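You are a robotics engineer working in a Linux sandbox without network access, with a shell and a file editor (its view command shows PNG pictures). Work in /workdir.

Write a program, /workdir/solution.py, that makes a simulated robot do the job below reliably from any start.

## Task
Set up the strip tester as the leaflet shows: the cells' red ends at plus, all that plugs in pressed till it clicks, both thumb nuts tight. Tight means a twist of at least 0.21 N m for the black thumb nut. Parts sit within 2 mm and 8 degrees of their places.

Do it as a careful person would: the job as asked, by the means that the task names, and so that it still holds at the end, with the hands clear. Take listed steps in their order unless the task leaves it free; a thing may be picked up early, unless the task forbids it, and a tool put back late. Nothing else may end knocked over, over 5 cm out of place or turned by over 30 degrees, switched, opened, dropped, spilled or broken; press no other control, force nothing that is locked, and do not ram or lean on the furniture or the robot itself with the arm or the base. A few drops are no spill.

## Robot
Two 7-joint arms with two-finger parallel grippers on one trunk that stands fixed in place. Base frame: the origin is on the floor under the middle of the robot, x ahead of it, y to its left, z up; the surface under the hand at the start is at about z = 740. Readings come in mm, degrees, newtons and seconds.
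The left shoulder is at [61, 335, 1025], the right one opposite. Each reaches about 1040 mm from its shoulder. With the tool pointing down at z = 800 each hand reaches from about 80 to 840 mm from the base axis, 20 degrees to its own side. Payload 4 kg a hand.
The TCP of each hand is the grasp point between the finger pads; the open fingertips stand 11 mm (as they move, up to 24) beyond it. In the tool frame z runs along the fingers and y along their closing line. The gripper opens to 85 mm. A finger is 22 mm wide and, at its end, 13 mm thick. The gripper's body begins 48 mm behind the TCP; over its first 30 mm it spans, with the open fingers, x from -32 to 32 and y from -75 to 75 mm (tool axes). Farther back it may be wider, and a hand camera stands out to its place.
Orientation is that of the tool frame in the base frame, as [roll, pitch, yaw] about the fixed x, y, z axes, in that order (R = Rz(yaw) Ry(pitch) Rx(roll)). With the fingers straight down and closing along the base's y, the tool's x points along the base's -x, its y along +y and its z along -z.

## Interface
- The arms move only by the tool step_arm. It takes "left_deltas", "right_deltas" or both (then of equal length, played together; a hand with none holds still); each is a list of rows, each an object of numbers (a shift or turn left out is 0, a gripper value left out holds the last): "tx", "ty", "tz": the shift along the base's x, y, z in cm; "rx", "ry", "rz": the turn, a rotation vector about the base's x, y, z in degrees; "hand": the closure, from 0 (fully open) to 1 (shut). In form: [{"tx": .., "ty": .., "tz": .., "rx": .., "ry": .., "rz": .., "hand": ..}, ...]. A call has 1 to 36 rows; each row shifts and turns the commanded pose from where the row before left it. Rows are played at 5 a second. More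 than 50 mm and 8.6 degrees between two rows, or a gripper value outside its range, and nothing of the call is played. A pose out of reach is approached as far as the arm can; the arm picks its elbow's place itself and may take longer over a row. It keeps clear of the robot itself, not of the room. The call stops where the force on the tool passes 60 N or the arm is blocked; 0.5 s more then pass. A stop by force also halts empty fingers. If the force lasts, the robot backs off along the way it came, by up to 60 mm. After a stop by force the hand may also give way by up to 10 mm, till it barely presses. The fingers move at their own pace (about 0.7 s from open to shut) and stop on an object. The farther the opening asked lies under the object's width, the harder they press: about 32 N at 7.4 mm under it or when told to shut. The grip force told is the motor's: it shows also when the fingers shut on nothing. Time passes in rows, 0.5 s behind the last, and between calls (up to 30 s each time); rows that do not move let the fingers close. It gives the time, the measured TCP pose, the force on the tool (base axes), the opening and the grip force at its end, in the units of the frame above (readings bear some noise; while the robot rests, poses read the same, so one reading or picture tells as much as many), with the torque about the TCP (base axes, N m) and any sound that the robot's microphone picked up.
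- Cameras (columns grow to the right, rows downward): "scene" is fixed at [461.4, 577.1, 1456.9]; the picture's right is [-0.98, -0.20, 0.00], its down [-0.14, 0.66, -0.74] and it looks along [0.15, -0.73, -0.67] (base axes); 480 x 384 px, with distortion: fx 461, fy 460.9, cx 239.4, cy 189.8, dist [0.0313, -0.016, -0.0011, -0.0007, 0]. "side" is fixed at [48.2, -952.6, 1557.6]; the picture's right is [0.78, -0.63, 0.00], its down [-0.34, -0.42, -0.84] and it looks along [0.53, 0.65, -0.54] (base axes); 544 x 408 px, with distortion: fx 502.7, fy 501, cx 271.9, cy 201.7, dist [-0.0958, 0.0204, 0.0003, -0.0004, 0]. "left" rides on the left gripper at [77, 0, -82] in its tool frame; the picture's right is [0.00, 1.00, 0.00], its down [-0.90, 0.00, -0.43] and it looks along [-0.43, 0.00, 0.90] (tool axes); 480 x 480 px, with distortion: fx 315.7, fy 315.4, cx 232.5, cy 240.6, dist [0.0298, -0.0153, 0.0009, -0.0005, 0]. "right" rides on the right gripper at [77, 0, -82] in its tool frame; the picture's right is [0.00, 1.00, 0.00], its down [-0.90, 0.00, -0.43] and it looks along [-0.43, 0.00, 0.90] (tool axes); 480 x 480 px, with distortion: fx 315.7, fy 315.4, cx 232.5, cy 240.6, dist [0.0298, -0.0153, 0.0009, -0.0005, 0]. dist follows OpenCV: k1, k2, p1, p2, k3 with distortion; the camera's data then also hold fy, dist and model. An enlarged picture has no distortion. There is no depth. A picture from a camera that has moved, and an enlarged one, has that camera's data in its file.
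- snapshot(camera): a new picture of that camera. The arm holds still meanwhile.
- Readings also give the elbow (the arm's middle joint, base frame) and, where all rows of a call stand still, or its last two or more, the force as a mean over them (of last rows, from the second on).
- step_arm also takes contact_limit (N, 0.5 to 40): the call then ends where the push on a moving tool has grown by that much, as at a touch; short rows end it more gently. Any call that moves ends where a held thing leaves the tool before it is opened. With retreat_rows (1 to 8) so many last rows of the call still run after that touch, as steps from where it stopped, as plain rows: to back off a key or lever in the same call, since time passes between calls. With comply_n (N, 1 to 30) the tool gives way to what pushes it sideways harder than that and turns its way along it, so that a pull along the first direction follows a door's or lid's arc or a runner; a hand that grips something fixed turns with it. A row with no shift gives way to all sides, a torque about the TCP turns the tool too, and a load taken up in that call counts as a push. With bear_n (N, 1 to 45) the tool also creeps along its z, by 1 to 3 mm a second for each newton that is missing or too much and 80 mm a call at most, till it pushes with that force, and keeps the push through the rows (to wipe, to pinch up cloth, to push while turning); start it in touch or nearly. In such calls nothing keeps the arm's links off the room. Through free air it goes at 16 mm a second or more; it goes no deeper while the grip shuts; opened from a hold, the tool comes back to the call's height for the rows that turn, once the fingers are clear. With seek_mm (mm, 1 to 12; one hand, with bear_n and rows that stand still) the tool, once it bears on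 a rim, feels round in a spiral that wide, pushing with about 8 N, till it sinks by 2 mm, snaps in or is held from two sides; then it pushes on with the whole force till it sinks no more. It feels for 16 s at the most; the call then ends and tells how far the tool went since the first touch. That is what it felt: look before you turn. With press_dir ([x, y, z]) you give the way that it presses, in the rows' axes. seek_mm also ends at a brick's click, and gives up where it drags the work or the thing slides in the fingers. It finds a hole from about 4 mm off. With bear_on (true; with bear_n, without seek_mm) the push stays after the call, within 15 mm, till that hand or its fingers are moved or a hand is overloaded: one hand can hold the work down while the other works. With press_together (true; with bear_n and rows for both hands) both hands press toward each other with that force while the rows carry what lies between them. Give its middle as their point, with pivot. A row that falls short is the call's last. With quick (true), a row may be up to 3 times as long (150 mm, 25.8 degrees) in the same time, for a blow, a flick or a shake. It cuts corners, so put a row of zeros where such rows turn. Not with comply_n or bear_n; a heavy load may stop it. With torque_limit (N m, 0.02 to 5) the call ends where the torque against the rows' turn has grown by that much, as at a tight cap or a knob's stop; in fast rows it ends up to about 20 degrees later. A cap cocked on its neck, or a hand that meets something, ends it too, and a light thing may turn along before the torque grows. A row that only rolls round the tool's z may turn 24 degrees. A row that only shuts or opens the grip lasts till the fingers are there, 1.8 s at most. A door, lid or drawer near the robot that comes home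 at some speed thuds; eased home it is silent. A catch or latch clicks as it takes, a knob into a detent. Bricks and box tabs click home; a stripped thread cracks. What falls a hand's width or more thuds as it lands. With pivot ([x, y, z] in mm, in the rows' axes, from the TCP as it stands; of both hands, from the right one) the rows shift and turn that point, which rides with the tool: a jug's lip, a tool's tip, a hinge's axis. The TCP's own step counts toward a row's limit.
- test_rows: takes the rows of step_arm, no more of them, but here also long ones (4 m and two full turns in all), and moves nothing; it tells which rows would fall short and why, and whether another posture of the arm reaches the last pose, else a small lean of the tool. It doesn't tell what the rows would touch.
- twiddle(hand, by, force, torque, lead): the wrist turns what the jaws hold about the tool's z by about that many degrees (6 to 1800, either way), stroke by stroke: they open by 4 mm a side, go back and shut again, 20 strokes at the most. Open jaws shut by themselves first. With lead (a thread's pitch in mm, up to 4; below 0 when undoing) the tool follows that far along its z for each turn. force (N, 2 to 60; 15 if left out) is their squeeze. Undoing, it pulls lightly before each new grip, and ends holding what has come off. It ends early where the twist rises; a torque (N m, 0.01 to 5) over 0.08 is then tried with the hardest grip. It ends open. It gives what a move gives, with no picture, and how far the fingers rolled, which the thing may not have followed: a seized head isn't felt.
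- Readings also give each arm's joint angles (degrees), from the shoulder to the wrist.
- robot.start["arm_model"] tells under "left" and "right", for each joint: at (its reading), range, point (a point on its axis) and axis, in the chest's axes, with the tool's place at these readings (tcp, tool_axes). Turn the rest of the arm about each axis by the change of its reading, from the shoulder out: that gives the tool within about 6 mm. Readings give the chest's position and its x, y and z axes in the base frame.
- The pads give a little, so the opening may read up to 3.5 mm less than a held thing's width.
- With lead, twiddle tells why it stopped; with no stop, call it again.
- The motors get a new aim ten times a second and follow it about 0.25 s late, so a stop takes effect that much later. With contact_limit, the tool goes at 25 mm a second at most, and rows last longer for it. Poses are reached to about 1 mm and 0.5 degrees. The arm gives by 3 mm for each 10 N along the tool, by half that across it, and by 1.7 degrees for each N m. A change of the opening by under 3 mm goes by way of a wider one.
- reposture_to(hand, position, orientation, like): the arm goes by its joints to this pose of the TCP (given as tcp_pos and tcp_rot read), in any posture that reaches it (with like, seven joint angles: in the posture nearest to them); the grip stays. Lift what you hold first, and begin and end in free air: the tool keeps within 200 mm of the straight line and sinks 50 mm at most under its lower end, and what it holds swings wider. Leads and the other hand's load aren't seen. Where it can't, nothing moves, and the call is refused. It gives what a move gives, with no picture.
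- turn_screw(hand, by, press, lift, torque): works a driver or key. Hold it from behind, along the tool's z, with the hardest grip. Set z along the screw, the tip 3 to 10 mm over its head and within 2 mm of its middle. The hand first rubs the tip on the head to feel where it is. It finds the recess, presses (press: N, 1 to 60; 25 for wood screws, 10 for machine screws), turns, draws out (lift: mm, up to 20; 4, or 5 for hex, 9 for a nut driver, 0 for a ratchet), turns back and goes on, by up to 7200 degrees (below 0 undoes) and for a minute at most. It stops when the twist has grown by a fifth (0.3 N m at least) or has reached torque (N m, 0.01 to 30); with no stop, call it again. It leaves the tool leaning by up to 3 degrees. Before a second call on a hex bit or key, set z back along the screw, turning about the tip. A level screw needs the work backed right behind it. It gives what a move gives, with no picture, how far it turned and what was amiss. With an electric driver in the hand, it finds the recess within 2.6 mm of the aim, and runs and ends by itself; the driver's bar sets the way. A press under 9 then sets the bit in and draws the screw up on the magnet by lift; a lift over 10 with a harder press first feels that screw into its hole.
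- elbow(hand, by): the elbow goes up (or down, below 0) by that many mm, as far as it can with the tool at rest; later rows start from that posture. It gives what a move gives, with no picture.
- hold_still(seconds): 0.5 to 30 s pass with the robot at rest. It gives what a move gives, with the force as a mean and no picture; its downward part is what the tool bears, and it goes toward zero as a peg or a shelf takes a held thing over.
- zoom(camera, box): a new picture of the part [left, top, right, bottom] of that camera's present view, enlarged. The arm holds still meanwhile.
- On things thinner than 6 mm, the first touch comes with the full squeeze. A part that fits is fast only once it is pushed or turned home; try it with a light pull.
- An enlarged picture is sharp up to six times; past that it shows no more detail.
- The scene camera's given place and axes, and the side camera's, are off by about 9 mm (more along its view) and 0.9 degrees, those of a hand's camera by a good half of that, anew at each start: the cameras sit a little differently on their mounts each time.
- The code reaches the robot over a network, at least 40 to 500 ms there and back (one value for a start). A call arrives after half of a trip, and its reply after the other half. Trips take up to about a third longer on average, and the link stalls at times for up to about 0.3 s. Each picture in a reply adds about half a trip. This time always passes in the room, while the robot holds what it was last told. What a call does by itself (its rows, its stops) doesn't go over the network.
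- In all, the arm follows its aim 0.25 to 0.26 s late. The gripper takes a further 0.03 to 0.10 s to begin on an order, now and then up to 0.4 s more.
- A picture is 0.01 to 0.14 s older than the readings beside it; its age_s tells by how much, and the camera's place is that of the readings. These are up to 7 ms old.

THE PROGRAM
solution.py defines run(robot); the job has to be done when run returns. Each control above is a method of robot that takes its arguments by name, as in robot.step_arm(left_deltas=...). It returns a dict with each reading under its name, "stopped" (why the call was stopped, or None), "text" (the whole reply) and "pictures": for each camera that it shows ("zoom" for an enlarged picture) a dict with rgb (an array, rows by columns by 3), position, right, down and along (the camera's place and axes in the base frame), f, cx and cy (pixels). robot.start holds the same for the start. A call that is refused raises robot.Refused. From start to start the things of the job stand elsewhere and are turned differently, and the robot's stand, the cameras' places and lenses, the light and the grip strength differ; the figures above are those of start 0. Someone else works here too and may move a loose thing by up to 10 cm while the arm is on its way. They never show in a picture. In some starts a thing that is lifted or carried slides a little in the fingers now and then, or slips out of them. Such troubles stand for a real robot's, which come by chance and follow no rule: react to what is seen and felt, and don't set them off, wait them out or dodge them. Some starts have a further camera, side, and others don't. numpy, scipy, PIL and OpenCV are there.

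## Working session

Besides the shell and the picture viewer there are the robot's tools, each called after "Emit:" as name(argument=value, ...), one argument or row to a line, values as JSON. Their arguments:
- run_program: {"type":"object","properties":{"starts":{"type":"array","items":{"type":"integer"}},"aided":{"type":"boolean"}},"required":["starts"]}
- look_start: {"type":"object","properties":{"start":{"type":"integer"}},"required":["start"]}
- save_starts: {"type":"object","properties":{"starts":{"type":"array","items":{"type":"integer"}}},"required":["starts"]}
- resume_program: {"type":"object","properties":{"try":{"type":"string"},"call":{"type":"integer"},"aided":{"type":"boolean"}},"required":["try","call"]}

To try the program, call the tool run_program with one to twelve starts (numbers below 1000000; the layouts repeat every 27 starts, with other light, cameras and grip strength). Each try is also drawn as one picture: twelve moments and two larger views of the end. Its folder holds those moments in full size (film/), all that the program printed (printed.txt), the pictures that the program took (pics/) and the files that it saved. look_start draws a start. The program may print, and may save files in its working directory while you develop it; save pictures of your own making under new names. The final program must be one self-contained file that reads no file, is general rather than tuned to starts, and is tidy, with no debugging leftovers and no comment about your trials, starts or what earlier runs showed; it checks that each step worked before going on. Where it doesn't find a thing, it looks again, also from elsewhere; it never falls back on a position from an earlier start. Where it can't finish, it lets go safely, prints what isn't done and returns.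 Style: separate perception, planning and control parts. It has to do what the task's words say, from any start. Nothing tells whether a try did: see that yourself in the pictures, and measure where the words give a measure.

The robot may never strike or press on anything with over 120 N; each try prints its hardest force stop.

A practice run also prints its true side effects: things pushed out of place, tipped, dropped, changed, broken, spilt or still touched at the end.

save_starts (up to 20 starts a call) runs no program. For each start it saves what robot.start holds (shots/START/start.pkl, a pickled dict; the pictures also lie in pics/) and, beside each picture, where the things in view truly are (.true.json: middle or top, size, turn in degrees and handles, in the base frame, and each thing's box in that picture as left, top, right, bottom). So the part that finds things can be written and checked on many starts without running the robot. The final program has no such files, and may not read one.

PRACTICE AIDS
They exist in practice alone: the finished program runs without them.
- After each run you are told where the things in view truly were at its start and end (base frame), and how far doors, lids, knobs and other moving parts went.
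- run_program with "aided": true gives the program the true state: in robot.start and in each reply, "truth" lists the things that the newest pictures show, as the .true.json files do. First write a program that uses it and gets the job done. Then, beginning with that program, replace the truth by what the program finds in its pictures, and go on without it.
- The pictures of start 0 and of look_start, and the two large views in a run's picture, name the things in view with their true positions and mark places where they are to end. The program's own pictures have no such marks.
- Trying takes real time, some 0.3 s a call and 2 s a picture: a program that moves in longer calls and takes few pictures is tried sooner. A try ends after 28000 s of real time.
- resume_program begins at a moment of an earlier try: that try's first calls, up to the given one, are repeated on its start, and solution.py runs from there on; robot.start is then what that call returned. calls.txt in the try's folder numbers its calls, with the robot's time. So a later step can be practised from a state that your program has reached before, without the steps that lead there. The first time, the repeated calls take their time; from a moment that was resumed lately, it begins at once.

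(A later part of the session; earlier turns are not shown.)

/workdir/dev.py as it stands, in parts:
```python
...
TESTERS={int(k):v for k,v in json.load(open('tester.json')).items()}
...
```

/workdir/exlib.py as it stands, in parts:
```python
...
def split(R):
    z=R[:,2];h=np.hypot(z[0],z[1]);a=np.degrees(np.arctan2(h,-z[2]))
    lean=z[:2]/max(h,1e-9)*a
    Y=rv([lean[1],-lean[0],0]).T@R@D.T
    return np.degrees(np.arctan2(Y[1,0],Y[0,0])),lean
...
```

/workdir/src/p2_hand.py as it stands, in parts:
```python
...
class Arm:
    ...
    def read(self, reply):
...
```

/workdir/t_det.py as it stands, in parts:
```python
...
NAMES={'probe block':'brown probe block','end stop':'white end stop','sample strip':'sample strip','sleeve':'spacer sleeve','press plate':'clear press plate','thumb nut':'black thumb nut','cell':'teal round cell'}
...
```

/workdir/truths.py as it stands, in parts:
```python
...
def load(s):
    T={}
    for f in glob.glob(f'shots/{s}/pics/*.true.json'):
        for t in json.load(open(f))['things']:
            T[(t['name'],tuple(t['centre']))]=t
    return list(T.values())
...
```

```bash
cd /workdir && cat src/p5_tester.py src/p6_parts.py src/p7_rig.py
```

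```text
def level_grid(xs, ys, z):
    x, y = np.meshgrid(xs, ys, indexing="ij")
    return np.dstack([x, y, np.full_like(x, z)])


def socket_tint(view, name, points):
    """How much the picture has the colour of a socket at these points, from 0 to 1."""
    r, g, b = np.moveaxis(view.sample(view.rgb, view.project(points)).astype(np.float32), -1, 0)
    tint = {"red lamp": 5 * (r - np.maximum(g, b)), "green lamp": 8 * (g - np.maximum(r, b)),
            "relay": 8 * (b - np.maximum(r, g)), "fuse": 6 * (np.minimum(r, g) - b)}[name]
    return np.clip(tint / (r + g + b + 30), 0, 1)


def spot_socket(view, name, near):
    """The middle of a socket that the view shows whole near a point, or None."""
    span = np.arange(-32.0, 33.0)
    grid = level_grid(near[0] + span, near[1] + span, near[2])
    tint = socket_tint(view, name, grid)
    blob = cv2.GaussianBlur(tint, (0, 0), 9)[14:-14, 14:-14]
    peak = grid[14:-14, 14:-14][np.unravel_index(blob.argmax(), blob.shape)]
    around = np.linalg.norm(grid - peak, axis=2) < 20
    mask = (around & (tint > 0.6)).astype(np.uint8)
    if mask.sum() < 100 or not view.shows(grid[around]).all():
        return None
    return grid[tuple(np.round(cv2.minAreaRect(np.argwhere(mask))[0]).astype(int))]


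def spot_tester(view, around, reach, cell, headings):
    """Best match of the tester's row of coloured sockets within reach of a place: (score, pose)."""
    margin = int(135 / cell)
    span = np.arange(-int(reach / cell) - margin, int(reach / cell) + margin + 1) * cell
    xs, ys = around[0] + span, around[1] + span
    grid = level_grid(xs, ys, DECK + 6)
    disc = cv2.getStructuringElement(cv2.MORPH_ELLIPSE, (2 * int(12.5 / cell) + 1,) * 2).astype(np.float32)
    tints = {name: cv2.filter2D(socket_tint(view, name, grid), -1, disc / disc.sum()).clip(0) for name in SOCKETS}
    best = (0.0, None)
    for heading in headings:
        score = 1.0
        for name, tint in tints.items():
            dx, dy, _ = about_z(heading) @ [*SOCKETS[name], 0] / cell
            score = score * cv2.warpAffine(tint, np.array([[1, 0, -dy], [0, 1, -dx]]), tint.shape[::-1])
        score = score[margin:-margin, margin:-margin] ** 0.25
        i, j = np.unravel_index(score.argmax(), score.shape)
        if score[i, j] > best[0]:
            best = (score[i, j], Pose([xs[i + margin], ys[j + margin], DECK], about_z(heading)))
    return best


def rough_tester(views):
    """The tester's pose to a few centimetres, or None."""
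    spots = sorted((spot_tester(v, (620, 0), 380, 3, range(-40, 41, 5)) for v in views), key=lambda s: -s[0])
    spots = [pose for score, pose in spots if score > 0.45]
    if not spots:
        return None
    spots = max(([q for q in spots if np.linalg.norm(q.p - p.p) < 60] for p in spots), key=len)
    return Pose(np.median([p.p for p in spots], 0), about_z(np.median([p.heading for p in spots])))


def calibrate(views, guess):
    """Find how the hand cameras sit on their mounts, and the tester's pose, from views of the tester.

    Gives that pose, or None where the tester's edges do not fit the pictures.
    """
    arms = list(dict.fromkeys(v.arm for v in views))
    for arm in arms:
        arm.camera = CAMERA_MOUNT
        arm.camera_offset = np.median([v.told_tool.p - v.reading.p for v in views if v.arm is arm], 0)
    spread = np.r_[np.tile([4, 4, 7, 0.5, 0.5, 0.5], len(arms)), 50, 50, 10]
    moved, tester = np.zeros(len(spread)), guess

    def adjust(sightings, noise):
        nonlocal moved, tester
        for round_ in range(6):
            slopes, errors = [], []
            for view, points, normals in sightings:
                world, outward = tester.apply(points), normals @ view.pose.R.T
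                seen, first = view.pose.local(world), 6 * arms.index(view.arm)
                slope = np.zeros((len(points), len(spread)))
                slope[:, first:first + 6] = -np.c_[normals, np.radians(np.cross(seen, normals))]
                slope[:, -3:] = np.c_[outward[:, :2], np.radians(np.cross(world - tester.p, outward)[:, 2])]
                slopes.append(slope)
                errors.append((seen * normals).sum(1))
            slope, error = np.vstack(slopes), np.concatenate(errors)
            weight = 1 / (1 + (error / max(noise, 1.5 * np.median(np.abs(error)))) ** 2) ** 2 / noise ** 2
            step = -np.linalg.solve(slope.T @ (slope * weight[:, None]) + np.diag(spread ** -2),
                                    slope.T @ (weight * error) + moved * spread ** -2)
            moved, tester = moved + step, tester.nudged([*step[-3:-1], 0, 0, 0, step[-1]])
            for arm, own in zip(arms, moved[:-3].reshape(-1, 6)):
                arm.camera = CAMERA_MOUNT @ Pose(own[:3], turn(own[3:]))

    sightings = []
    for view, name in itertools.product(views, SOCKETS):
        socket = np.array([[*SOCKETS[name], 4]])
        spot = spot_socket(view, name, guess.apply(socket[0]))
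        if spot is not None:
            sightings += [(view, socket, unit(np.cross(view.pose.local([spot]), axis))) for axis in np.eye(3)[:2]]
    if any(sum(view.arm is arm for view, _, _ in sightings) < 10 for arm in arms):
        return None
    adjust(sightings, 1.2)
    for reach in (4, 3, 2, 1.5, 1, 1):
        adjust([(v, *Edges(v, TESTER_MARKS, tester).search(reach).planes()) for v in views], 0.35 * reach)
    for view in views:
        view.cache.pop("clear", None)
    support = [edge_support(TESTER_MARKS, tester, [v for v in views if v.arm is arm])[0] for arm in arms]
    calibrate.support = support; calibrate.n=len(sightings)
    return tester if min(support) > 0.3 else None
def white_balance(views, tester):
    """Take the colour of the tester's deck as white for each hand's camera."""
    bare = tester.apply(level_grid(np.arange(-22, 12, 4), np.arange(-125, 126, 10), 0).reshape(-1, 3))
    for arm in dict.fromkeys(view.arm for view in views):
        samples = [v.sample(v.rgb, v.project(bare))[v.shows(bare)] for v in views if v.arm is arm]
        arm.white = np.median(np.vstack(samples), 0).astype(np.float32)


class Levels:
    """Edges and colours of several views, laid over each other on level planes.

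    Only what really lies at a plane's height comes out sharp on it.
    """

    BINS = 8

    def __init__(self, views, centre, half, cell=1.5):
        self.cell = cell
        self.xs, self.ys = (c + np.arange(-int(h / cell), int(h / cell) + 1) * cell for c, h in zip(centre, half))
        self.base = TABLE + 15
        self.flat = [self.flatten(view) for view in views]
        self.cache = {}

    def flatten(self, view):
        """The view's edge directions, colours and cover on the base plane."""
        grid = level_grid(self.xs, self.ys, self.base)
        pixels, eye = view.project(grid), view.pose.p
        cover = view.sample(view.clear, pixels, cv2.INTER_NEAREST) * (angle_between(grid - eye, -UP) < 56)
        cover = cv2.erode(cover.astype(np.float32), np.ones((5, 5)))
        blur = 0.45 * self.cell * view.focal[0] / (eye[2] - self.base)
        colours = view.sample(cv2.GaussianBlur(view.colours, (0, 0), blur), pixels)
        channels = cv2.transform(colours, np.float32([[1 / 3, 1 / 3, 1 / 3], [1, -1, 0], [0.5, 0.5, -1]]))
        dx, dy = cv2.Sobel(channels, -1, 0, 1, scale=0.25), cv2.Sobel(channels, -1, 1, 0, scale=0.25)
        xx, yy, xy = (cv2.transform(p, np.ones((1, 3), np.float32)) for p in (dx * dx, dy * dy, dx * dy))
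        contrast = np.sqrt(xx + yy) / (channels[..., 0] + 0.25) + 1e-6
        strength = contrast / (contrast + 0.06) * (contrast / cv2.dilate(contrast, np.ones((3, 3))))
        weight = strength / (xx + yy + 1e-9)
        return eye, np.dstack([(xx - yy) * weight, 2 * xy * weight, colours, np.ones_like(xx)]) * cover[..., None]

    def remember(self, key, make):
        if key not in self.cache:
            self.cache[key] = make()
        return self.cache[key]

    def plane(self, z):
        def make():
            total = 0.0
            for eye, image in self.flat:
                zoom = (eye[2] - self.base) / (eye[2] - z)
                row, column = (eye[:2] - [self.xs[0], self.ys[0]]) / self.cell * (1 - zoom)
                total = total + cv2.warpAffine(image, np.array([[zoom, 0, column], [0, zoom, row]]), image.shape[1::-1],
                                               flags=cv2.INTER_LINEAR | cv2.WARP_INVERSE_MAP)
            return total[..., :2] / (total[..., 5:] + 0.3), total[..., 2:5] / (total[..., 5:] + 1e-3)
        return self.remember(z, make)

    def edges(self, z, direction):
        """How strongly an edge runs near each cell, across the direction of that bin, from 0 to 100."""
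        def make():
            angle = 2 * np.pi * direction / self.BINS
            response = self.plane(z)[0] @ np.float32([np.cos(angle), np.sin(angle)])
            return (100 * (response + cv2.dilate(response, np.ones((3, 3)))) / 2).astype(np.int16)
        return self.remember((z, direction), make)

    def tint(self, z, tint):
        """How well the colours near each cell fit a tint, from 0 to 100."""
        def make():
            field, colours = self.plane(z)
            likeness = tint.likeness(cv2.blur(colours, (3, 3)))
            if tint.printed:
                likeness *= np.minimum(cv2.blur(np.linalg.norm(field, axis=2), (9, 9)) / tint.printed, 1) ** 2
            return (100 * likeness).astype(np.int16)
        return self.remember((z, tint), make)

    def mean(self, maps, points):
        """For every cell, the mean of the maps at the points' offsets from it, from 0 to 1."""
        total = np.zeros((len(self.xs), len(self.ys)), np.int16)
        for image, shift in zip(maps, np.round(points[:, :2] / self.cell).astype(int)):
            target, source = (tuple(slice(max(-k, 0), max(n - max(k, 0), 0)) for k, n in zip(s, total.shape)) for s in (shift, -shift))
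            total[target] += image[source]
        return total * np.float32(0.01 / len(points))

    def match(self, kind, pose, index):
        """How well a part in this pose fits when its middle is moved over each cell; index picks its edges."""
        def level(point):
            return 3 * round(point[2] / 3)

        score = 1.0
        for group in index:
            points, along = pose.apply(kind.shape.points[group]), kind.shape.tangents[group] @ pose.R.T
            bins = np.round(np.arctan2(along[:, 0], -along[:, 1]) / np.pi * self.BINS).astype(int) % self.BINS
            score = score * np.maximum(self.mean([self.edges(level(p), b) for p, b in zip(points, bins)], points), 0)
        score = np.sqrt(score)
        for tint, points in kind.tints:
            points = pose.apply(points)
            score *= 0.1 + 0.9 * self.mean([self.tint(level(p), tint) for p in points], points)
        return score

    def candidates(self, kind, rests, count):
        """The likeliest poses of such a part, as (score, pose)."""
        shape, poses = kind.shape, []
        best, which = np.zeros((2, len(self.xs), len(self.ys)), np.float32)
        for rest in rests:
            index = shape.visible_edges(rest.local(rest.apply(shape.centre) + 3000 * UP))[0]
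            along = np.abs(shape.tangents[index] @ rest.R.T)
            groups = [index[(along.argmax(1) == axis) & (along[:, 2] < 0.6)] for axis in (0, 1)]
            groups = [group[np.linspace(0, len(group) - 1, 20).astype(int)] for group in groups]
            alike = [Pose(R=rest.R @ R @ rest.R.T) for R in kind.looks.R]
            period = min([p.heading % 360 for p in alike if p.tilt < 1 and abs(p.heading) > 1] + [360])
            for heading in np.linspace(0, period, int(period / min(15, 280 / shape.radius) + 0.9), endpoint=False):
                poses.append(Pose(R=about_z(heading)) @ rest)
                score = self.match(kind, poses[-1], groups)
                np.copyto(which, len(poses) - 1, where=score > best)
                np.maximum(best, score, out=best)
        apart = np.ones((int(max(12, shape.radius / 3) / self.cell) | 1,) * 2)
        peaks = np.argwhere((best == cv2.dilate(best, apart)) & (best > 0.12))
        peaks = peaks[np.argsort(-best[tuple(peaks.T)])[:count]]
        return [(best[i, j], poses[int(which[i, j])].shifted([self.xs[i], self.ys[j], 0])) for i, j in peaks]


class Part:
    """A thing of some kind, with its pose in the base frame."""

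    def __init__(self, kind, pose, score=1.0):
        self.kind, self.pose, self.score = kind, pose, score

    @property
    def centre(self):
        return self.pose.apply(self.kind.shape.centre)

    @property
    def placed(self):
        return self.kind.shape, self.pose

    def overlaps(self, other):
        return any(a.kind.shape.distance(a.pose.local(b.pose.apply(b.kind.core))).min() < -1.5
                   for a, b in ((self, other), (other, self)))


def views_of(part, views, most=6):
    """The views that show most of a part from not too far aside."""
    corners = part.pose.apply(part.kind.core)
    ranked = [(view.shows(corners).mean() * np.cos(np.radians(angle_between(view.pose.p - part.centre, UP))), view) for view in views]
    return [view for merit, view in sorted(ranked, key=lambda pair: -pair[0])[:most] if merit > 0.35]


def colour_fit(part, views):
    """How well the pictures show the part's colours where it should be, from 0 to 1."""
    fit = 1.0
    for tint, points in part.kind.tints:
        points = part.pose.apply(points)
        colours = [view.sample(cv2.blur(view.colours, (3, 3)), view.project(points))[view.shows(points)] for view in views]
        fit *= tint.likeness(np.vstack(colours)).sum() / max(sum(map(len, colours)), 1)
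    return fit


def settle(part, views, blockers):
    """Refine a rough pose from several views and score it. A part that lies nearly flat is laid flat."""
    kind, views = part.kind, views_of(part, views)
    if len(views) < 2:
        return Part(kind, part.pose, 0.0)
    free = [4, 4, 4, 8, 8, 8] if kind.perches else [3, 3, 1, 2, 2, 8]
    pose = fit_pose(kind.shape, part.pose, views, free, (4, 3, 2, 1.5) if kind.perches else (2, 1.5), blockers=blockers)
    flat = laid_flat(kind, pose)
    pose = fit_pose(kind.shape, flat or pose, views, [2, 2, 0, 0, 0, 4] if flat else free, (1.2, 1), blockers=blockers)
    part = Part(kind, pose)
    part.edge, part.colour = edge_support(kind.shape, pose, views, blockers, 0.7)[0], colour_fit(part, views)
    part.score = part.edge * (0.3 + 0.7 * part.colour)
    return part


def laid_flat(kind, pose):
    """The nearest pose in which the part rests level on the table, or None if it is not close to one."""
    centre = pose.apply(kind.shape.centre)
    for rest in [kind.rests[0], *kind.tumbles]:
        ups = (kind.turns.R @ rest.R[2]) @ pose.R.T
        up = ups[ups[:, 2].argmax()]
        lift = rest.apply(kind.shape.centre)[2] - centre[2]
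        if abs(lift) < 1.5 and np.radians(angle_between(up, UP)) * kind.shape.radius < 2.0:
            return pose.swung(turn_between(up, UP), centre).raised(lift)
    return None


def find_parts(views, centre, half, wanted, known, tumbled=False):
    """Look in a region for the wanted numbers of parts, by kind, apart from the known things."""
    levels, found = Levels(views, centre, half), []
    blockers = [thing.placed for thing in known if thing.kind is TESTER]
    for kind, count in wanted.items():
        rough = levels.candidates(kind, kind.rests + kind.tumbles * tumbled, count + 3)
        for score, pose in rough:
            if score > 0.55 * rough[min(count, len(rough)) - 1][0]:
                found.append(settle(Part(kind, pose), views, blockers))
                found[-1].rough = score
    find_parts.all = found
    parts = []
    for part in sorted(found, key=lambda p: -p.score):
        room = sum(p.kind is part.kind for p in parts) < wanted[part.kind]
        if room and part.score > 0.3 and not any(part.overlaps(other) for other in parts + known):
            parts.append(part)
    return parts
# ======================================================================================
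# Control: motions and pictures
# ======================================================================================

class Rig:
    """Sends motions to the robot, takes pictures, and keeps the readings and the sounds heard."""

    def __init__(self, robot):
        self.robot = robot
        self.arms = [Arm(name, robot.start) for name in ("left", "right")]
        self.sounds = []

    def call(self, control, **arguments):
        reply = getattr(self.robot, control)(**arguments)
        for arm in self.arms:
            arm.read(reply)
        for line in reply["text"].splitlines():
            if line.startswith("heard:"):
                self.sounds += [sound.strip() for sound in line[6:].split(",")]
        return reply

    def follow(self, arm, poses, opening=None, **options):
        """Move through the poses, one row each. Gives why the motion was stopped, or None."""
        rows = [dict(zip(("tx", "ty", "tz", "rx", "ry", "rz"), map(float, [*(b.p - a.p) / 10, *turn_vector(b.R @ a.R.T)])))
                for a, b in zip([arm.aim, *poses], poses)]
        if opening is not None:
            rows[0]["hand"] = float(np.clip(1 - opening / FULL_OPENING, 0, 1))
        for first in range(0, len(rows), 36):
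            stopped = self.call("step_arm", **{f"{arm.name}_deltas": rows[first:first + 36]}, **options)["stopped"]
            if stopped:
                break
        arm.settle(None if stopped or "bear_n" in options else poses[-1])
        return stopped

    def glide(self, arm, goals, opening=None):
        """Move through free air by way of the goals."""
        path, roll = [arm.aim], arm.joints[6]
        for goal in goals:
            poses, roll = arm.glide(path[-1], goal, roll)
            path += [arm.drawn_in(pose) for pose in poses]
        return self.follow(arm, in_rows(path) + path[-1:], opening)

    def picture(self, arm, centre=None, radius=None):
        """A picture by a hand's camera: the whole view, or enlarged to a radius about a point."""
        corner, size = np.zeros(2), PICTURE_SIZE
        if centre is not None:
            seen = (arm.pose @ arm.camera).local(centre)
            size = int(np.clip(2 * arm.focal * radius / max(seen[2], 1.0), 80, PICTURE_SIZE))
            corner = np.clip(seen[:2] / max(seen[2], 1.0) * arm.focal + arm.principal - size / 2, 0, PICTURE_SIZE - size)
        left, top = map(int, corner)
        return View(self.robot.zoom(camera=arm.name, box=[left, top, left + size, top + size])["pictures"]["zoom"], arm)
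```

```bash
cd /workdir && cat src/x_survey.py src/x_lib.py dev.py t_det.py t_det2.py t_st.py t_cal2.py build.py; cat tester.json; ls runs | tail -30
```

```text
import pickle,time
def run(robot):
    rig=Rig(robot);log=[];f=open('log.txt','w');np.set_printoptions(suppress=True,precision=1,linewidth=200)
    T=rough_tester([View(p) for p in robot.start['pictures'].values()])
    park=lambda a:Pose([380,a.side*470,1030],tool_axes(a.side*70))
    def shot(arm,tag,*a):
        v=rig.picture(arm,*a);log.append(dict(tag=tag,hand=arm.name,p=arm.pose.p,R=arm.pose.R,w=arm.opening,pic=dict(rgb=v.rgb,position=v.told.p,right=v.told.R[:,0],down=v.told.R[:,1],along=v.told.R[:,2],f=v.focal[0],cx=v.centre[0],cy=v.centre[1])))
        print(arm.name,arm.pose.p,np.round(arm.posture(arm.pose)),arm.joints,round(arm.swivel),v.told_tool.p-arm.pose.p,file=f)
    rig.glide(rig.arms[1],[park(rig.arms[1])])
    for arm in rig.arms:
        s=arm.side
        for eye,yaw,lean in [((-225,y,306),25,0) for y in(270,160,50)]+[((-10,130,230),90,0)]+[((10,y,306),165,20) for y in(50,160,270)]:
            R=tool_axes(s*yaw,(lean,0));g=Pose(T.apply([eye[0],s*eye[1],eye[2]])-R@CAMERA_MOUNT.p,R)
            if yaw==90:
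                for l in range(0,40,4):
                    R=tool_axes(s*yaw,(l,0));g=Pose(T.apply([0,-10,0])-240*R@[-.3,0,.954]-R@CAMERA_MOUNT.p,R)
                    if arm.strain(g)<1:break
            st=rig.glide(arm,[g])
            if st:print(st,file=f)
            if yaw==90: shot(arm,'cal',T.apply([0,-20,0]),130)
            else: shot(arm,'survey')
        P=T.apply([150,s*270,0]);best=[]
        for yaw in range(-180,180,20):
            for lean in [(0,0)]+[(c*np.cos(b),c*np.sin(b)) for c in(12,24,36) for b in np.radians(np.arange(0,360,30))]:
                R=tool_axes(yaw,lean);d=R@[-.26,0,.966]
                g=Pose(P-d*420-R@CAMERA_MOUNT.p,R);g2=g.shifted(50*R[:,1])
                if g.p[2]<950 or max(g.p[0],g2.p[0])>T.p[0]+20: continue
                best.append((arm.strain(g)+arm.strain(g2)+(angle_between(d,[.5,0,-.87])/15)**2+abs(arm.posture(g)[2]-arm.joints[6])/120,len(best),g,g2))
        for g in min(best)[2:]:
            rig.glide(arm,[g]);shot(arm,'scout')
        rig.glide(arm,[park(arm)])
        print('park',arm.joints,round(arm.swivel),file=f)
        if arm.swivel>25:
            r=rig.call('elbow',hand=arm.name,by=200);print('elbow',arm.joints,round(arm.swivel),r['t'],r['text'][-200:],file=f);arm.settle(None)
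    pickle.dump(log,open('log.pkl','wb'));f.close()
import pickle,time
np.set_printoptions(suppress=True,precision=1,linewidth=200)
class X:
    def __init__(s,robot):
        s.r=robot;s.log=[];s.f=open('log.txt','w')
        st=dict(robot.start)
        if 'arm_model' not in st: st['arm_model']=ARM_MODEL
        s.L,s.R=s.arms=[Arm(n,st) for n in('left','right')];s.last=robot.start
        s.grip={a:a.opening for a in s.arms}
    def p(s,*a): print(*a,file=s.f,flush=True)
    def call(s,name,**kw):
        r=getattr(s.r,name)(**kw)
        if 'left_tcp_pos' in r:
            for a in s.arms:a.read(r)
            s.last=r
        return r
    def show(s,a,tag=''):
        r=s.last;y,l=yaw_and_lean(a.pose.R)
        s.p(tag,'t',r['t'],a.name[0],a.pose.p,round(y,1),l,'F',a.force,'T',[round(float(t),2) for t in a.torque],'w',a.opening,a.squeeze,(r['stopped'] or '').replace('the force on the tool changed by as much as was asked; the commanded pose now lies on the row\'s line, as far along as the tool got','TOUCH'),[l for l in r['text'].split('\n') if not l.startswith(('left_','right_','chest','t:','truth','stopped','left joints','right joints'))])
    def play(s,a,poses,opening=None,tag=None,**kw):
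        rows=[dict(zip(('tx','ty','tz','rx','ry','rz'),map(float,[*(q.p-p.p)/10,*turn_vector(q.R@p.R.T)]))) for p,q in zip([a.pose]+poses,poses)]
        if opening is not None: rows[0]['hand']=float(np.clip(1-opening/85,0,1))
        for k in range(0,len(rows),36):
            r=s.call('step_arm',**{a.name+'_deltas':rows[k:k+36]},**kw)
            if r['stopped']:break
        if tag is not None or r['stopped']: s.show(a,tag)
        return r
    def go(s,a,goal,opening=None,tag=None,**kw):
        path,_=a.glide(a.pose,goal,a.joints[6]);path=[a.drawn_in(p) for p in path]
        return s.play(a,path+path[-1:],opening,tag,**kw)
    def over(s,a,goal,opening=None,tag=None,z=880):
        path=[];p=a.pose;roll=a.joints[6]
        for w in(Pose([*p.p[:2],max(z,p.p[2])],p.R),Pose([*goal.p[:2],max(z,goal.p[2])],goal.R),goal):
            seg,roll=a.glide(p,w,roll);path+=[a.drawn_in(q) for q in seg];p=w
        r=s.play(a,path+path[-1:],opening,tag);s.p('   err',a.pose.p-goal.p,turn_vector(a.pose.R@goal.R.T),a.joints);return r
    def line(s,a,d,step=10,still=0,**kw):
        d=np.array(d,float);n=int(np.linalg.norm(d)/step-1e-6)+1
        return s.play(a,[a.pose.shifted(d*min(k,n)/n) for k in range(1,n+1+still)],**kw)
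    def hand(s,a,opening,tag='hand'): return s.play(a,[a.pose],opening,tag)
    def shot(s,a,tag,P=None,rad=40):
        box=[0,0,480,480]
        if P is not None:
            q=(a.pose@a.camera).local(P);u=q[:2]/q[2]*315.5+[232.5,240.6];r=np.clip(315*rad/q[2],30,240);u=np.clip(u,r,480-r)
            box=[int(u[0]-r),int(u[1]-r),int(u[0]-r)+int(2*r),int(u[1]-r)+int(2*r)]
        z=s.r.zoom(camera=a.name,box=box);pic=z['pictures']['zoom']
        s.log.append(dict(tag=tag,hand=a.name,p=a.pose.p,R=a.pose.R,w=a.opening,pic=pic,truth=z.get('truth'),other=[(b.pose.p,b.pose.R,b.opening) for b in s.arms if b is not a][0]))
        return View(pic,a)
    def view(s,a,P,dist,yaws,want=(0,0,-1),zmin=890,xmax=2000,ang=12):
        best=[]
        for yaw in yaws:
            for lean in [(0,0)]+[(c*np.cos(b),c*np.sin(b)) for c in(12,24,36) for b in np.radians(np.arange(0,360,30))]:
                R=tool_axes(yaw,lean);d=R@[-np.sin(np.radians(ang)),0,np.cos(np.radians(ang))]
                g=Pose(P-d*dist-R@CAMERA_MOUNT.p,R)
                if g.p[2]<zmin or g.p[0]>xmax: continue
                best.append((a.strain(g)+(angle_between(d,want)/15)**2+abs(a.posture(g)[2]-a.joints[6])/120,len(best),g))
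        c,_,g=min(best)
        if np.isfinite(c): s.go(a,g);return True
    def park(s,a): s.over(a,Pose([380,a.side*470,1000],tool_axes(a.side*70)))
    def save(s): pickle.dump(s.log,open('log.pkl','wb'))
    def pick(s,a,xy,yaw,width,tipz,extra=12,tag=''):
        z=tipz+fingertip(width)
        s.over(a,Pose([*xy,z+35],tool_axes(yaw)),width+extra)
        s.go(a,Pose([*xy,z],tool_axes(yaw)),tag='down '+tag,contact_limit=5)
        s.hand(a,0,'shut');s.at=a.pose.p.copy()
        s.line(a,[0,0,70],35,still=1,tag='lift');s.shot(a,'held '+tag,a.pose.apply([0,0,20]),45)
        return z
    def put(s,a,p,yaw,up,width,seek=4,bear=15,tag='',extra=8):
        p=np.array(p,float)
        s.over(a,Pose(p+[0,0,up],tool_axes(yaw)),z=900)
        s.go(a,Pose(p+[0,0,up],tool_axes(yaw)),tag='above '+tag)
        s.shot(a,'above '+tag,a.pose.apply([0,0,25]),50)
        s.line(a,[0,0,-up-3],4,tag=f'touch (want {p})',contact_limit=4)
        if seek: s.play(a,[a.pose]*3,tag='seek',bear_n=bear,seek_mm=seek)
        s.shot(a,'in '+tag,a.pose.apply([0,0,25]),50)
        if extra:
            s.hand(a,width+extra,'open');s.line(a,[0,0,45],25,still=1);z=s.shot(a,'after '+tag,p-[0,0,20],50)
    def truth(s,a,name,P):
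        s.view(a,np.array([*P,750.]),260,[a.side*k for k in(0,45,90,135,180)]);s.shot(a,'find '+name)
        t=min([t for t in s.log[-1]['truth'] if name in t['name']],key=lambda t:np.hypot(*(np.array(t['centre'][:2])-P)));s.p(t);return t
    def blob(s,a,P,f,z=765):
        P=np.array([*P,z],float)
        for k in range(2):
            s.view(a,P,190,[a.side*k for k in(0,45,90,135,180)],ang=0,zmin=850);v=s.shot(a,'blob',P,45)
            xs,ys=P[0]+np.arange(-30,30,.25),P[1]+np.arange(-30,30,.25)
            r,g,b=np.moveaxis(v.sample(v.rgb,v.project(level_grid(xs,ys,z))).astype('f4'),2,0)
            c=max(cv2.findContours(cv2.morphologyEx(f(r,g,b).astype('u1'),cv2.MORPH_CLOSE,np.ones((9,9))),cv2.RETR_EXTERNAL,cv2.CHAIN_APPROX_NONE)[0],key=cv2.contourArea)
            (j,i),(w,h),ang=cv2.minAreaRect(c);B=cv2.boxPoints(((j,i),(w,h),ang));e=max([B[1]-B[0],B[2]-B[1]],key=np.linalg.norm)
            P=np.array([xs[0]+i/4,ys[0]+j/4,z]);yaw=np.degrees(np.arctan2(e[0],e[1]));s.p('blob',P,yaw,w/4,h/4)
        return P[:2],yaw
import pickle,json,glob,time,os
for _p in os.environ.get('PARTS','p0_head p1_geometry p2_hand p3_kit p4_vision p5_tester p6_parts').split(): exec(compile(open(f'src/{_p}.py').read(),f'src/{_p}.py','exec'))
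from montage import montage
np.set_printoptions(suppress=True,precision=2,linewidth=170)
TESTERS={int(k):v for k,v in json.load(open('tester.json')).items()}
def load_survey(d):
    s=int(d.split('start')[-1].strip('/'))%27;st=pickle.load(open(f'shots/{s}/start.pkl','rb'));arms={n:Arm(n,st) for n in('left','right')}
    L=pickle.load(open(d+'/log.pkl','rb'));V=[]
    for l in L:
        v=View(l['pic'],arms[l['hand']]);v.tag=l['tag'];v.l=l;v.opening=l.get('w',85);v.reading=Pose(l['p'],l['R']);V.append(v)
    return s,st,arms,V
def overlay(v,items,z=1,gamma=.75,crop=None):
    im=cv2.resize((255*(v.rgb[:,:,::-1]/255.)**gamma).astype('u1'),None,fx=z,fy=z,interpolation=cv2.INTER_CUBIC).copy()
    for sh,pose in items:
        e=Edges(v,sh,pose).search(1);m=e.matched(.5)
        for u,k in zip(e.pixels,m): cv2.circle(im,(int((u[0]+.5)*z*16-8),int((u[1]+.5)*z*16-8)),12,(0,255,255) if k else (255,0,255),-1,cv2.LINE_AA,4)
    return im

def ortho(v,z,x0,x1,y0,y1,cell=1.,img=None):
    g=level_grid(np.arange(x1,x0,-cell),np.arange(y1,y0,-cell),z);px=v.project(g)
    o=v.sample(v.rgb if img is None else img,px);return o*(v.sample(v.clear,px,cv2.INTER_NEAREST)>0)[...,None]
def grid_on(o,x0,x1,y0,y1,cell=1.,step=50):
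    o=np.ascontiguousarray(o)
    for x in range(int(x0//step+1)*step,int(x1),step): r=int((x1-x)/cell);o[r,::4]=(0,255,255);cv2.putText(o,str(x),(2,r-2),0,.45,(0,255,255),1)
    for y in range(int(y0//step+1)*step,int(y1),step): c=int((y1-y)/cell);o[::4,c]=(0,255,255);cv2.putText(o,str(y),(c+2,12),0,.45,(0,255,255),1)
    return o
def fit_dims(make,x0,pose,views,spread,reaches=(3,2,1.5,1,.7,.5),pspread=(5,5,0,0,0,5),blockers=()):
    """make(x)->Shape with fixed topology; numeric dims fit through edge offsets"""
    x=np.array(x0,float);spread=np.array(spread,float)
    for reach in reaches:
        sh=make(x);pose=fit_pose(sh,pose,views,pspread,(reach,),blockers=blockers)
        E=[Edges(v,sh,pose,blockers).search(reach) for v in views]
        r=np.concatenate([(e.offset/e.scale)[e.found] for e in E]);J=[]
        for k in range(len(x)):
            s2=make(x+.02*np.eye(len(x))[k]);col=[]
            for e in E:
                P=e.local[e.found]
                if len(s2.points)==len(sh.points):
                    i=np.array([np.argmin(abs(sh.points-p).sum(1)) for p in P],int);Q=s2.points[i]
                else: Q=P
                col.append(((e.view.project(pose.apply(Q))-e.pixels[e.found])*e.across[e.found]).sum(1)/e.scale[e.found]/.02)
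            J.append(np.concatenate(col))
        for k in range(6):
            if pspread[k]: J.append(np.concatenate([((e.view.project(pose.nudged(.02*np.eye(6)[k]).apply(e.local[e.found]))-e.pixels[e.found])*e.across[e.found]).sum(1)/e.scale[e.found]/.02 for e in E]))
        J=np.array(J).T;sp=np.r_[spread,[p for p in pspread if p]];d=np.zeros(len(sp))
        for _ in range(5):
            w=1/(1+((r-J@d)/(.4*reach))**2)**2
            d=np.linalg.solve(J.T@(J*w[:,None])+np.diag(sp**-2.),J.T@(w*r))
        x+=d[:len(x)];st=np.zeros(6);st[np.array(pspread)>0]=d[len(x):];pose=pose.nudged(st)
    return x,pose,np.median(abs(r))
def crop(v,items,P,rad,out=300):
    u=v.project(np.array(P,float));r=rad*v.scale(np.array(P,float));z=out/2/r
    im=cv2.warpAffine((255*(v.rgb[:,:,::-1]/255.)**.75).astype('u1'),np.array([[z,0,out/2-z*u[0]],[0,z,out/2-z*u[1]]]),(out,out),flags=cv2.INTER_CUBIC)
    for sh,pose in items:
        e=Edges(v,sh,pose).search(1);m=e.matched(.5)
        for q,k in zip((e.pixels-u)*z+out/2,m): cv2.circle(im,(int(q[0]*16),int(q[1]*16)),14,(0,255,255) if k else (255,0,255),-1,cv2.LINE_AA,4)
    return im
exec(open('dev.py').read())
import sys
from truths import load
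NAMES={'probe block':'brown probe block','end stop':'white end stop','sample strip':'sample strip','sleeve':'spacer sleeve','press plate':'clear press plate','thumb nut':'black thumb nut','cell':'teal round cell'}
KINDS={}
for st in LEAFLET:
    for k,_ in st:KINDS[k]=KINDS.get(k,0)+1
if __name__=='__main__':
  for k in sys.argv[1:]:
    s,T,arms,V=pickle.load(open(f'cal/{k}.pkl','rb'));V=[v for v in V if v.tag=='survey'];white_balance(V,T);t0=time.time()
    W={**KINDS,**{h:1 for h in HOLDERS}}
    P=find_parts(V,T.apply([-30,0,0]),(320,500),W,[Part(TESTER,T)]);print('layout',s,len(P),round(time.time()-t0),end=': ')
    pickle.dump([(p.kind.name,p.pose.p,p.pose.R) for p in P],open(f'cal/parts{k}.pkl','wb'))
    for kind,n in W.items():
        tr=[t for t in load(s) if t['name']==NAMES.get(kind.name)];ps=[p for p in P if p.kind is kind]
        rest=[p for p in find_parts.all if p.kind is kind and not any(p.overlaps(q) for q in P)]
        o=f'{kind.name[-6:]} {min([p.score for p in ps]+[9]):.2f}'+(f'/{max(p.score for p in rest):.2f}' if rest else '')
        if len(ps)<n:o+=' MISSING'
        for p in ps:
            if tr:
                t=min(tr,key=lambda t:np.linalg.norm(p.centre-t['centre']));e=p.centre-t['centre'];e[2]+=1.2*(kind is STRIP)
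                dy=(p.pose.heading-t['yaw']+(90 if kind is BLOCK else 0)+90)%180-90 if kind not in(NUT,SLEEVE) else 0
                if np.linalg.norm(e)>1.6 or abs(dy)>2.5:o+=f' ERR{e.round(1)}{dy:.0f}(e{p.edge:.2f},c{p.colour:.2f},t{p.pose.tilt:.0f}/{t["tilt"]})'
        print(o,end='; ')
    print(flush=True)
exec(open('t_det.py').read().split("if __name__")[0])
o=[];lab=[]
for arg in sys.argv[1:]:
    k,name,n=arg.split(':');kind=eval(name)
    s,T,arms,V=pickle.load(open(f'cal/{k}.pkl','rb'));V=[v for v in V if v.tag=='survey'];white_balance(V,T)
    P=find_parts(V,T.apply([-30,0,0]),(320,500),{kind:KINDS.get(kind,1)},[Part(TESTER,T)])
    A=sorted(find_parts.all,key=lambda p:-p.score);print(arg,[(np.round([p.rough,p.edge,p.colour,p.pose.tilt],2),p.centre.round()) for p in A if p.score])
    p=A[int(n)];vs=views_of(p,V)[:4]
    for v in vs:o.append(crop(v,[p.placed],p.centre,kind.shape.radius*1.25+5,380));lab.append(arg)
    for _ in range(4-len(vs)):o.append(o[-1]*0);lab.append('')
montage(o,'v/a.png',4,1,lab)
exec(open('dev.py').read())
import sys
def homography(v,R,f,c):
    K=np.array([[v.focal[0],0,v.centre[0]],[0,v.focal[1],v.centre[1]],[0,0,1]])
    return K@v.pose.R.T@R@np.linalg.inv(np.array([[f,0,c[0]],[0,f,c[1]],[0,0,1]]))
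def stereo(a,b,near=110):
    base=b.pose.p-a.pose.p;x=unit(base);y=unit(np.cross(a.pose.R[:,2]+b.pose.R[:,2],x));R=np.c_[x,y,np.cross(x,y)]
    f=260;n=int(f*np.linalg.norm(base)/near/16+1)*16;c=(260+n,260);size=(520+n,520)
    I=[cv2.warpPerspective(v.rgb,homography(v,R,f,c),size,flags=cv2.INTER_LINEAR|cv2.WARP_INVERSE_MAP) for v in(a,b)]
    M=[cv2.warpPerspective(v.clear,homography(v,R,f,c),size,flags=cv2.INTER_NEAREST|cv2.WARP_INVERSE_MAP) for v in(a,b)]
    d=cv2.StereoSGBM_create(0,n,3,8*27,32*27,1,31,12,60,2,cv2.STEREO_SGBM_MODE_HH4).compute(*I)/16.
    g=cv2.GaussianBlur(I[0].astype('f4').mean(2),(0,0),.8);tex=abs(cv2.Sobel(g,-1,1,0))/8
    r,cc=np.nonzero((d>5)&(tex>3)&(cv2.erode(M[0],np.ones((7,7)))>0));dd=d[r,cc];c2=np.clip(np.round(cc-dd).astype(int),0,None)
    g2=cv2.GaussianBlur(I[1].astype('f4').mean(2),(0,0),.8)
    w=cv2.remap(g2,(np.arange(size[0])[None]-d).astype('f4'),np.repeat(np.arange(size[1],dtype='f4')[:,None],size[0],1),1)
    B=lambda z:cv2.blur(z,(9,7));ncc=(B(g*w)-B(g)*B(w))/np.sqrt((B(g*g)-B(g)**2+4)*(B(w*w)-B(w)**2+4))
    k=(cv2.erode(M[1],np.ones((7,7)))[r,c2]>0)&(ncc[r,cc]>.85);r,cc,dd=r[k],cc[k],dd[k]
    z=f*np.linalg.norm(base)/dd
    return a.pose.p+np.c_[(cc-c[0])/f*z,(r-c[1])/f*z,z]@R.T
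out=[]
for s in(11,6):
    s,T,arms,V=pickle.load(open(f'cal{s}.pkl','rb'));t0=time.time()
    P=np.vstack([stereo(V[i],V[i+1]) for i in(0,1,4,5,7,8,11,12)]);print(time.time()-t0,len(P))
    x0,x1,y0,y1=T.p[0]-330,T.p[0]+400,T.p[1]-620,T.p[1]+620
    H=np.full((int(x1-x0)//4+1,int(y1-y0)//4+1),-50.);k=(P[:,0]>x0)&(P[:,0]<x1)&(P[:,1]>y0)&(P[:,1]<y1);P=P[k]
    np.maximum.at(H,(((x1-P[:,0])/4).astype(int),((y1-P[:,1])/4).astype(int)),P[:,2]-740)
    im=cv2.applyColorMap(np.clip(H*1.3+20,0,255).astype('u1'),cv2.COLORMAP_TURBO)*(H>-20)[...,None].astype('u1')
    out.append(grid_on(cv2.resize(im,None,fx=3,fy=3,interpolation=0),x0,x1,y0,y1,4/3,100))
montage(out,'v/a.png',1)
exec(open('dev.py').read())
import sys
for d in sys.argv[1:]:
    s,st,arms,V=load_survey(d);t0=time.time()
    g=Pose([TESTERS[s][0]+3,TESTERS[s][1]-3,774],about_z(2))
    T=calibrate([v for v in V if v.tag!='scout'],g)
    print(s,T.p-[*TESTERS[s],774],round(T.heading,3),np.array(calibrate.support),calibrate.n,round(time.time()-t0,1),[(CAMERA_MOUNT.inverse()@a.camera).p for a in arms.values()],flush=True)
    for v in V: v.cache={}
    pickle.dump((s,T,arms,V),open(f'cal/{s}.pkl','wb'))
import sys
def build(parts,out='solution.py'):
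    open(out,'w').write('\n\n'.join(open(p if '/' in p else f'src/{p}.py').read().rstrip('\n')+'\n' for p in parts))
if __name__=='__main__': build(sys.argv[1:])
{"0": [775, -90], "1": [725, 110], "2": [725, -40], "3": [625, -40], "4": [625, 10], "5": [625, 10], "6": [475, -140], "7": [625, 60], "8": [675, -40], "9": [625, 60], "10": [725, -40], "11": [725, -90], "12": [625, -40], "13": [675, 10], "14": [725, 110], "15": [725, 110], "16": [625, -90], "17": [725, 110], "18": [625, 110], "19": [725, 110], "20": [675, 10], "21": [725, 10], "22": [675, -40], "23": [675, -40], "24": [575, 60], "25": [675, -40], "26": [675, 60]}003_start0
004_start0
005_start0
006_start4
007_start0
007_start1
007_start11
007_start6
008_start4
009_start4
010_start4
011_start4
012_start4
013_start33
013_start38
014_start27
014_start28
014_start29
014_start30
014_start31
014_start32
014_start34
014_start35
014_start36
014_start37
014_start38
014_start39
```

View /workdir/start0/pics/000_scene.png

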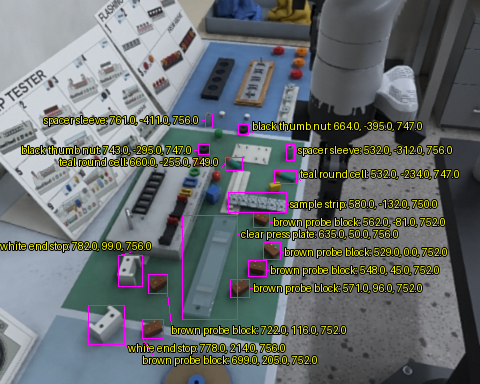

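```bash
cd /workdir && cat t_mos.py montage.py truths.py; cat src/x_e1.py | head -50; export OMP_NUM_THREADS=1 OPENBLAS_NUM_THREADS=1; python3 - <<'E'
exec(open('t_det.py').read().split("if __name__")[0])
for s in range(27):
    T=np.array(TESTERS[s]);o=[]
    for t in load(s):
        if t['name'] in NAMES.values() and (t.get('tilt',0)>1.5): o.append((t['name'][-5:],np.round(np.array(t['centre'])-[*T,740]).astype(int).tolist(),round(t['yaw']),t['tilt']))
    print(s,T,o)
print(load(4)[0])
E
```

```text
exec(open('dev.py').read())
import sys
out=[]
for k in sys.argv[1:]:
    s,T,arms,V=pickle.load(open(f'cal/{k}.pkl','rb'))
    x0,x1,y0,y1=T.p[0]-320,T.p[0]+240,T.p[1]-480,T.p[1]+480
    O=np.array([ortho(v,752,x0,x1,y0,y1,1.8).astype('f4') for v in V if v.tag=='survey']);O[O.sum(-1)==0]=np.nan
    M=np.nan_to_num(np.nanmedian(O,0)).astype('u1');out.append(M[:,:,::-1])
montage(out,'v/a.png',3,1,sys.argv[1:])
import sys,cv2,numpy as np
def montage(files,out,cols,scale=1.0,labels=None):
    ims=[cv2.imread(f) if isinstance(f,str) else f for f in files]
    ims=[cv2.resize(i,None,fx=scale,fy=scale,interpolation=cv2.INTER_AREA if scale<1 else cv2.INTER_CUBIC) for i in ims]
    h=max(i.shape[0] for i in ims);w=max(i.shape[1] for i in ims)
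    rows=(len(ims)+cols-1)//cols
    M=np.zeros((rows*h,cols*w,3),np.uint8)
    for k,i in enumerate(ims):
        r,c=divmod(k,cols);M[r*h:r*h+i.shape[0],c*w:c*w+i.shape[1]]=i
        if labels: cv2.putText(M,str(labels[k]),(c*w+4,r*h+18),0,0.6,(0,255,255),2)
    cv2.imwrite(out,M)
if __name__=='__main__':
    montage(sys.argv[4:],sys.argv[1],int(sys.argv[2]),float(sys.argv[3]),[f.split('/')[-1] for f in sys.argv[4:]])
import json,glob,numpy as np
def load(s):
    T={}
    for f in glob.glob(f'shots/{s}/pics/*.true.json'):
        for t in json.load(open(f))['things']:
            T[(t['name'],tuple(t['centre']))]=t
    return list(T.values())
if __name__=='__main__':
    A={}
    for s in range(27):
        L=load(s)
        print(s,len(L),end='; ')
        for t in L: A.setdefault(t['name'],[]).append((s,t))
    print()
    for n,L in A.items():
        C=np.array([t['centre'] for s,t in L])
        print(n,len(L),C.min(0),C.max(0),set(tuple(t['size']) for s,t in L),set(k for s,t in L for k in t))
        print('   tilts',[(s,t['tilt'],t['centre'][2]) for s,t in L if t['tilt']>0])
    for n in ['sample strip','clear press plate']:
        for s,t in A[n]: print(s,t['centre'],t['yaw'],t['tilt'],t['foot_top_z'])
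def run(robot):
    x=X(robot);L,R=x.arms;T=Pose([625,10,774])
    e=[-1.1,.1,-8.6,-.13,.22,-.55];R.camera=CAMERA_MOUNT@Pose(e[:3],turn(e[3:]))
    try: body(x,L,R,T)
    finally: x.save()
def side(x,L,R):
    x.over(R,Pose([450,-50,960],tool_axes(-90)))
    P=R.pose.apply([0,0,25]);Rr=tool_axes(90,(0,-75));g=Pose(P-Rr[:,2]*230-Rr@CAMERA_MOUNT.p,Rr)
    x.go(L,g);x.shot(L,'side',P,35)
    x.go(R,Pose([450,-50,960],tool_axes(-180)));x.shot(L,'side',P,35)
    x.go(L,Pose([380,470,1000],tool_axes(70)))
def body(x,L,R,T):
    N=np.array([659,-94,822.])
    def spin(a,n=1,still=2,**kw):
        p=R.pose;x.play(R,[Pose(N+about_z(a*min(k,n)/n)@(p.p-N),about_z(a*min(k,n)/n)@p.R) for k in range(1,n+1+still)],**kw)
        x.p('spin',a,round(yaw_and_lean(R.pose.R)[0],1),[round(float(t),3) for t in R.torque],R.force,x.last['stopped'],[l for l in x.last['text'].split('\n') if 'heard' in l or 'mean' in l][-1:])
    x.go(R,Pose([659,-94,842],tool_axes(-60)),38);x.hand(R,0)
    for k in range(6): spin(3)
    spin(30,4)
    spin(-90,12,0,torque_limit=.15)
    spin(0)
    for k in range(22):
        spin(-3)
        if 'crack' in x.last['text']:break
    x.hand(R,40);x.line(R,[0,0,50],25)
    t=x.truth(R,'cell',(620,-185))
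    z=x.pick(R,t['centre'][:2],t['yaw']-360,14,742,10,'cell');x.put(R,[581,10+40,z+37],-90,24,14,tag='cell',extra=0,seek=0)
    for j in range(10):
        x.line(R,[0,0,-1.5],still=1,tag='push')
        if R.force[2]>25:break
    x.shot(R,'cell in',R.pose.apply([0,0,20]),50);x.hand(R,22);x.line(R,[0,0,50],25);x.shot(R,'cell after',np.array([581,50,785]),50)
    for name,P,f,w,tip,sock in(('relay',(413,-112),lambda r,g,b:(b>1.2*g)&(b>1.3*r),28,760,-47),('fuse',(533,-125),lambda r,g,b:(r>1.5*b)&(g>1.3*b),22,757,-14),('red',(457,-275),lambda r,g,b:(r>1.5*g)&(r>1.5*b),20,752,-117)):
        P,yaw=x.blob(R,P,f)
        if name=='red': yaw=0
        yaw=(yaw+90)%180-180
        z=x.pick(R,P,yaw,w,tip,8,name);side(x,L,R);x.put(R,[581,10+sock,z+35],-90,16,w,tag=name,extra=0,seek=0)
        for j in range(10):
            x.line(R,[0,0,-1.5],still=1,tag='push')
            if R.force[2]>10:break
        x.hand(R,w+8);x.line(R,[0,0,50],25,tag='up');x.shot(R,'after',np.array([581,10+sock,795]),50)
0 [775 -90] [('strip', [-195, -42, 10], -176, 6), (' cell', [-115, -165, 9], -39, 13)]
1 [725 110] []
2 [725 -40] [('strip', [-109, -111, 5], 88, 12), (' cell', [-175, -215, 11], -90, 3)]
3 [625 -40] [(' cell', [-171, -207, 11], -179, 11)]
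4 [625  10] []
5 [625  10] [(' cell', [-175, -215, 11], -90, 3), (' cell', [-53, -163, 7], -145, 11)]
6 [ 475 -140] [(' cell', [-175, -215, 11], -90, 3), (' cell', [-125, -215, 11], -90, 3)]
7 [625  60] [('plate', [-121, 170, 15], 90, 27), (' cell', [-92, -209, 10], 16, 14)]
8 [675 -40] [(' cell', [-175, -215, 11], -90, 3)]
9 [625  60] [('strip', [-164, -126, 12], 30, 9), (' cell', [-175, -215, 11], -90, 3)]
10 [725 -40] [(' cell', [-175, -215, 11], -90, 3), (' cell', [-125, -215, 11], -90, 3)]
11 [725 -90] [('strip', [-161, -41, 13], -5, 9), (' cell', [-234, -227, 7], -123, 128), (' cell', [-125, -215, 11], -90, 3)]
12 [625 -40] [(' cell', [-125, -215, 11], -90, 3)]
13 [675  10] []
14 [725 110] [('strip', [-147, -81, 15], 16, 11), (' cell', [-175, -215, 11], -90, 3), (' cell', [-125, -215, 11], -90, 3)]
15 [725 110] [(' cell', [-125, -215, 11], -90, 3)]
16 [625 -90] [(' cell', [-165, -152, 7], -46, 101), (' cell', [-125, -215, 11], -90, 3)]
17 [725 110] []
18 [625 110] [('strip', [-111, -95, 5], -88, 11)]
19 [725 110] [(' cell', [-182, -268, 9], 80, 5), (' cell', [-125, -215, 11], -90, 3)]
20 [675  10] []
21 [725  10] [(' cell', [-125, -215, 11], -90, 3)]
22 [675 -40] [('strip', [-161, -85, 10], 99, 21), (' cell', [-175, -215, 11], -90, 3), (' cell', [-125, -215, 11], -90, 3)]
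23 [675 -40] [('strip', [-176, -176, 12], 96, 15), (' cell', [-125, -215, 11], -90, 3)]
24 [575  60] []
25 [675 -40] [('strip', [-125, -60, 13], 60, 15), (' cell', [-175, -215, 11], -90, 3)]
26 [675  60] [(' cell', [-153, -221, 11], -7, 11)]
{'name': 'white end stop', 'centre': [418.0, 40.0, 756.0], 'size': [28.0, 48.0, 32.0], 'yaw': 139.0, 'tilt': 0, 'foot_top_z': [740.0, 772.0], 'box': [129, 118, 177, 162]}
```

```bash
cd /workdir && export OMP_NUM_THREADS=1 OPENBLAS_NUM_THREADS=1; python3 t_mos.py 0 2 4 7 9 11; ls runs/007_start0 runs/007_start0/pics | head -50; ls start0/pics; python3 - <<'E'
import cv2
print(cv2.imread('/workdir/v/a.png').shape)
E
```

```text
runs/007_start0:
calls.txt
film
film.png
log.pkl
pics
printed.txt
solution.py

runs/007_start0/pics:
000_left.json
000_left.png
000_right.json
000_right.png
000_scene.json
000_scene.png
000_side.json
000_side.png
004_zoom.json
004_zoom.png
006_zoom.json
006_zoom.png
009_zoom.json
009_zoom.png
011_zoom.json
011_zoom.png
014_zoom.json
014_zoom.png
016_zoom.json
016_zoom.png
018_zoom.json
018_zoom.png
021_zoom.json
021_zoom.png
025_zoom.json
025_zoom.png
027_zoom.json
027_zoom.png
030_zoom.json
030_zoom.png
032_zoom.json
032_zoom.png
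034_zoom.json
034_zoom.png
037_zoom.json
037_zoom.png
039_zoom.json
039_zoom.png
042_zoom.json
042_zoom.png
000_left.json
000_left.png
000_right.json
000_right.png
000_scene.json
000_scene.png
000_side.json
000_side.png
(624, 1602, 3)/workdir/t_mos.py:8: RuntimeWarning: All-NaN slice encountered
  M=np.nan_to_num(np.nanmedian(O,0)).astype('u1');out.append(M[:,:,::-1])
```

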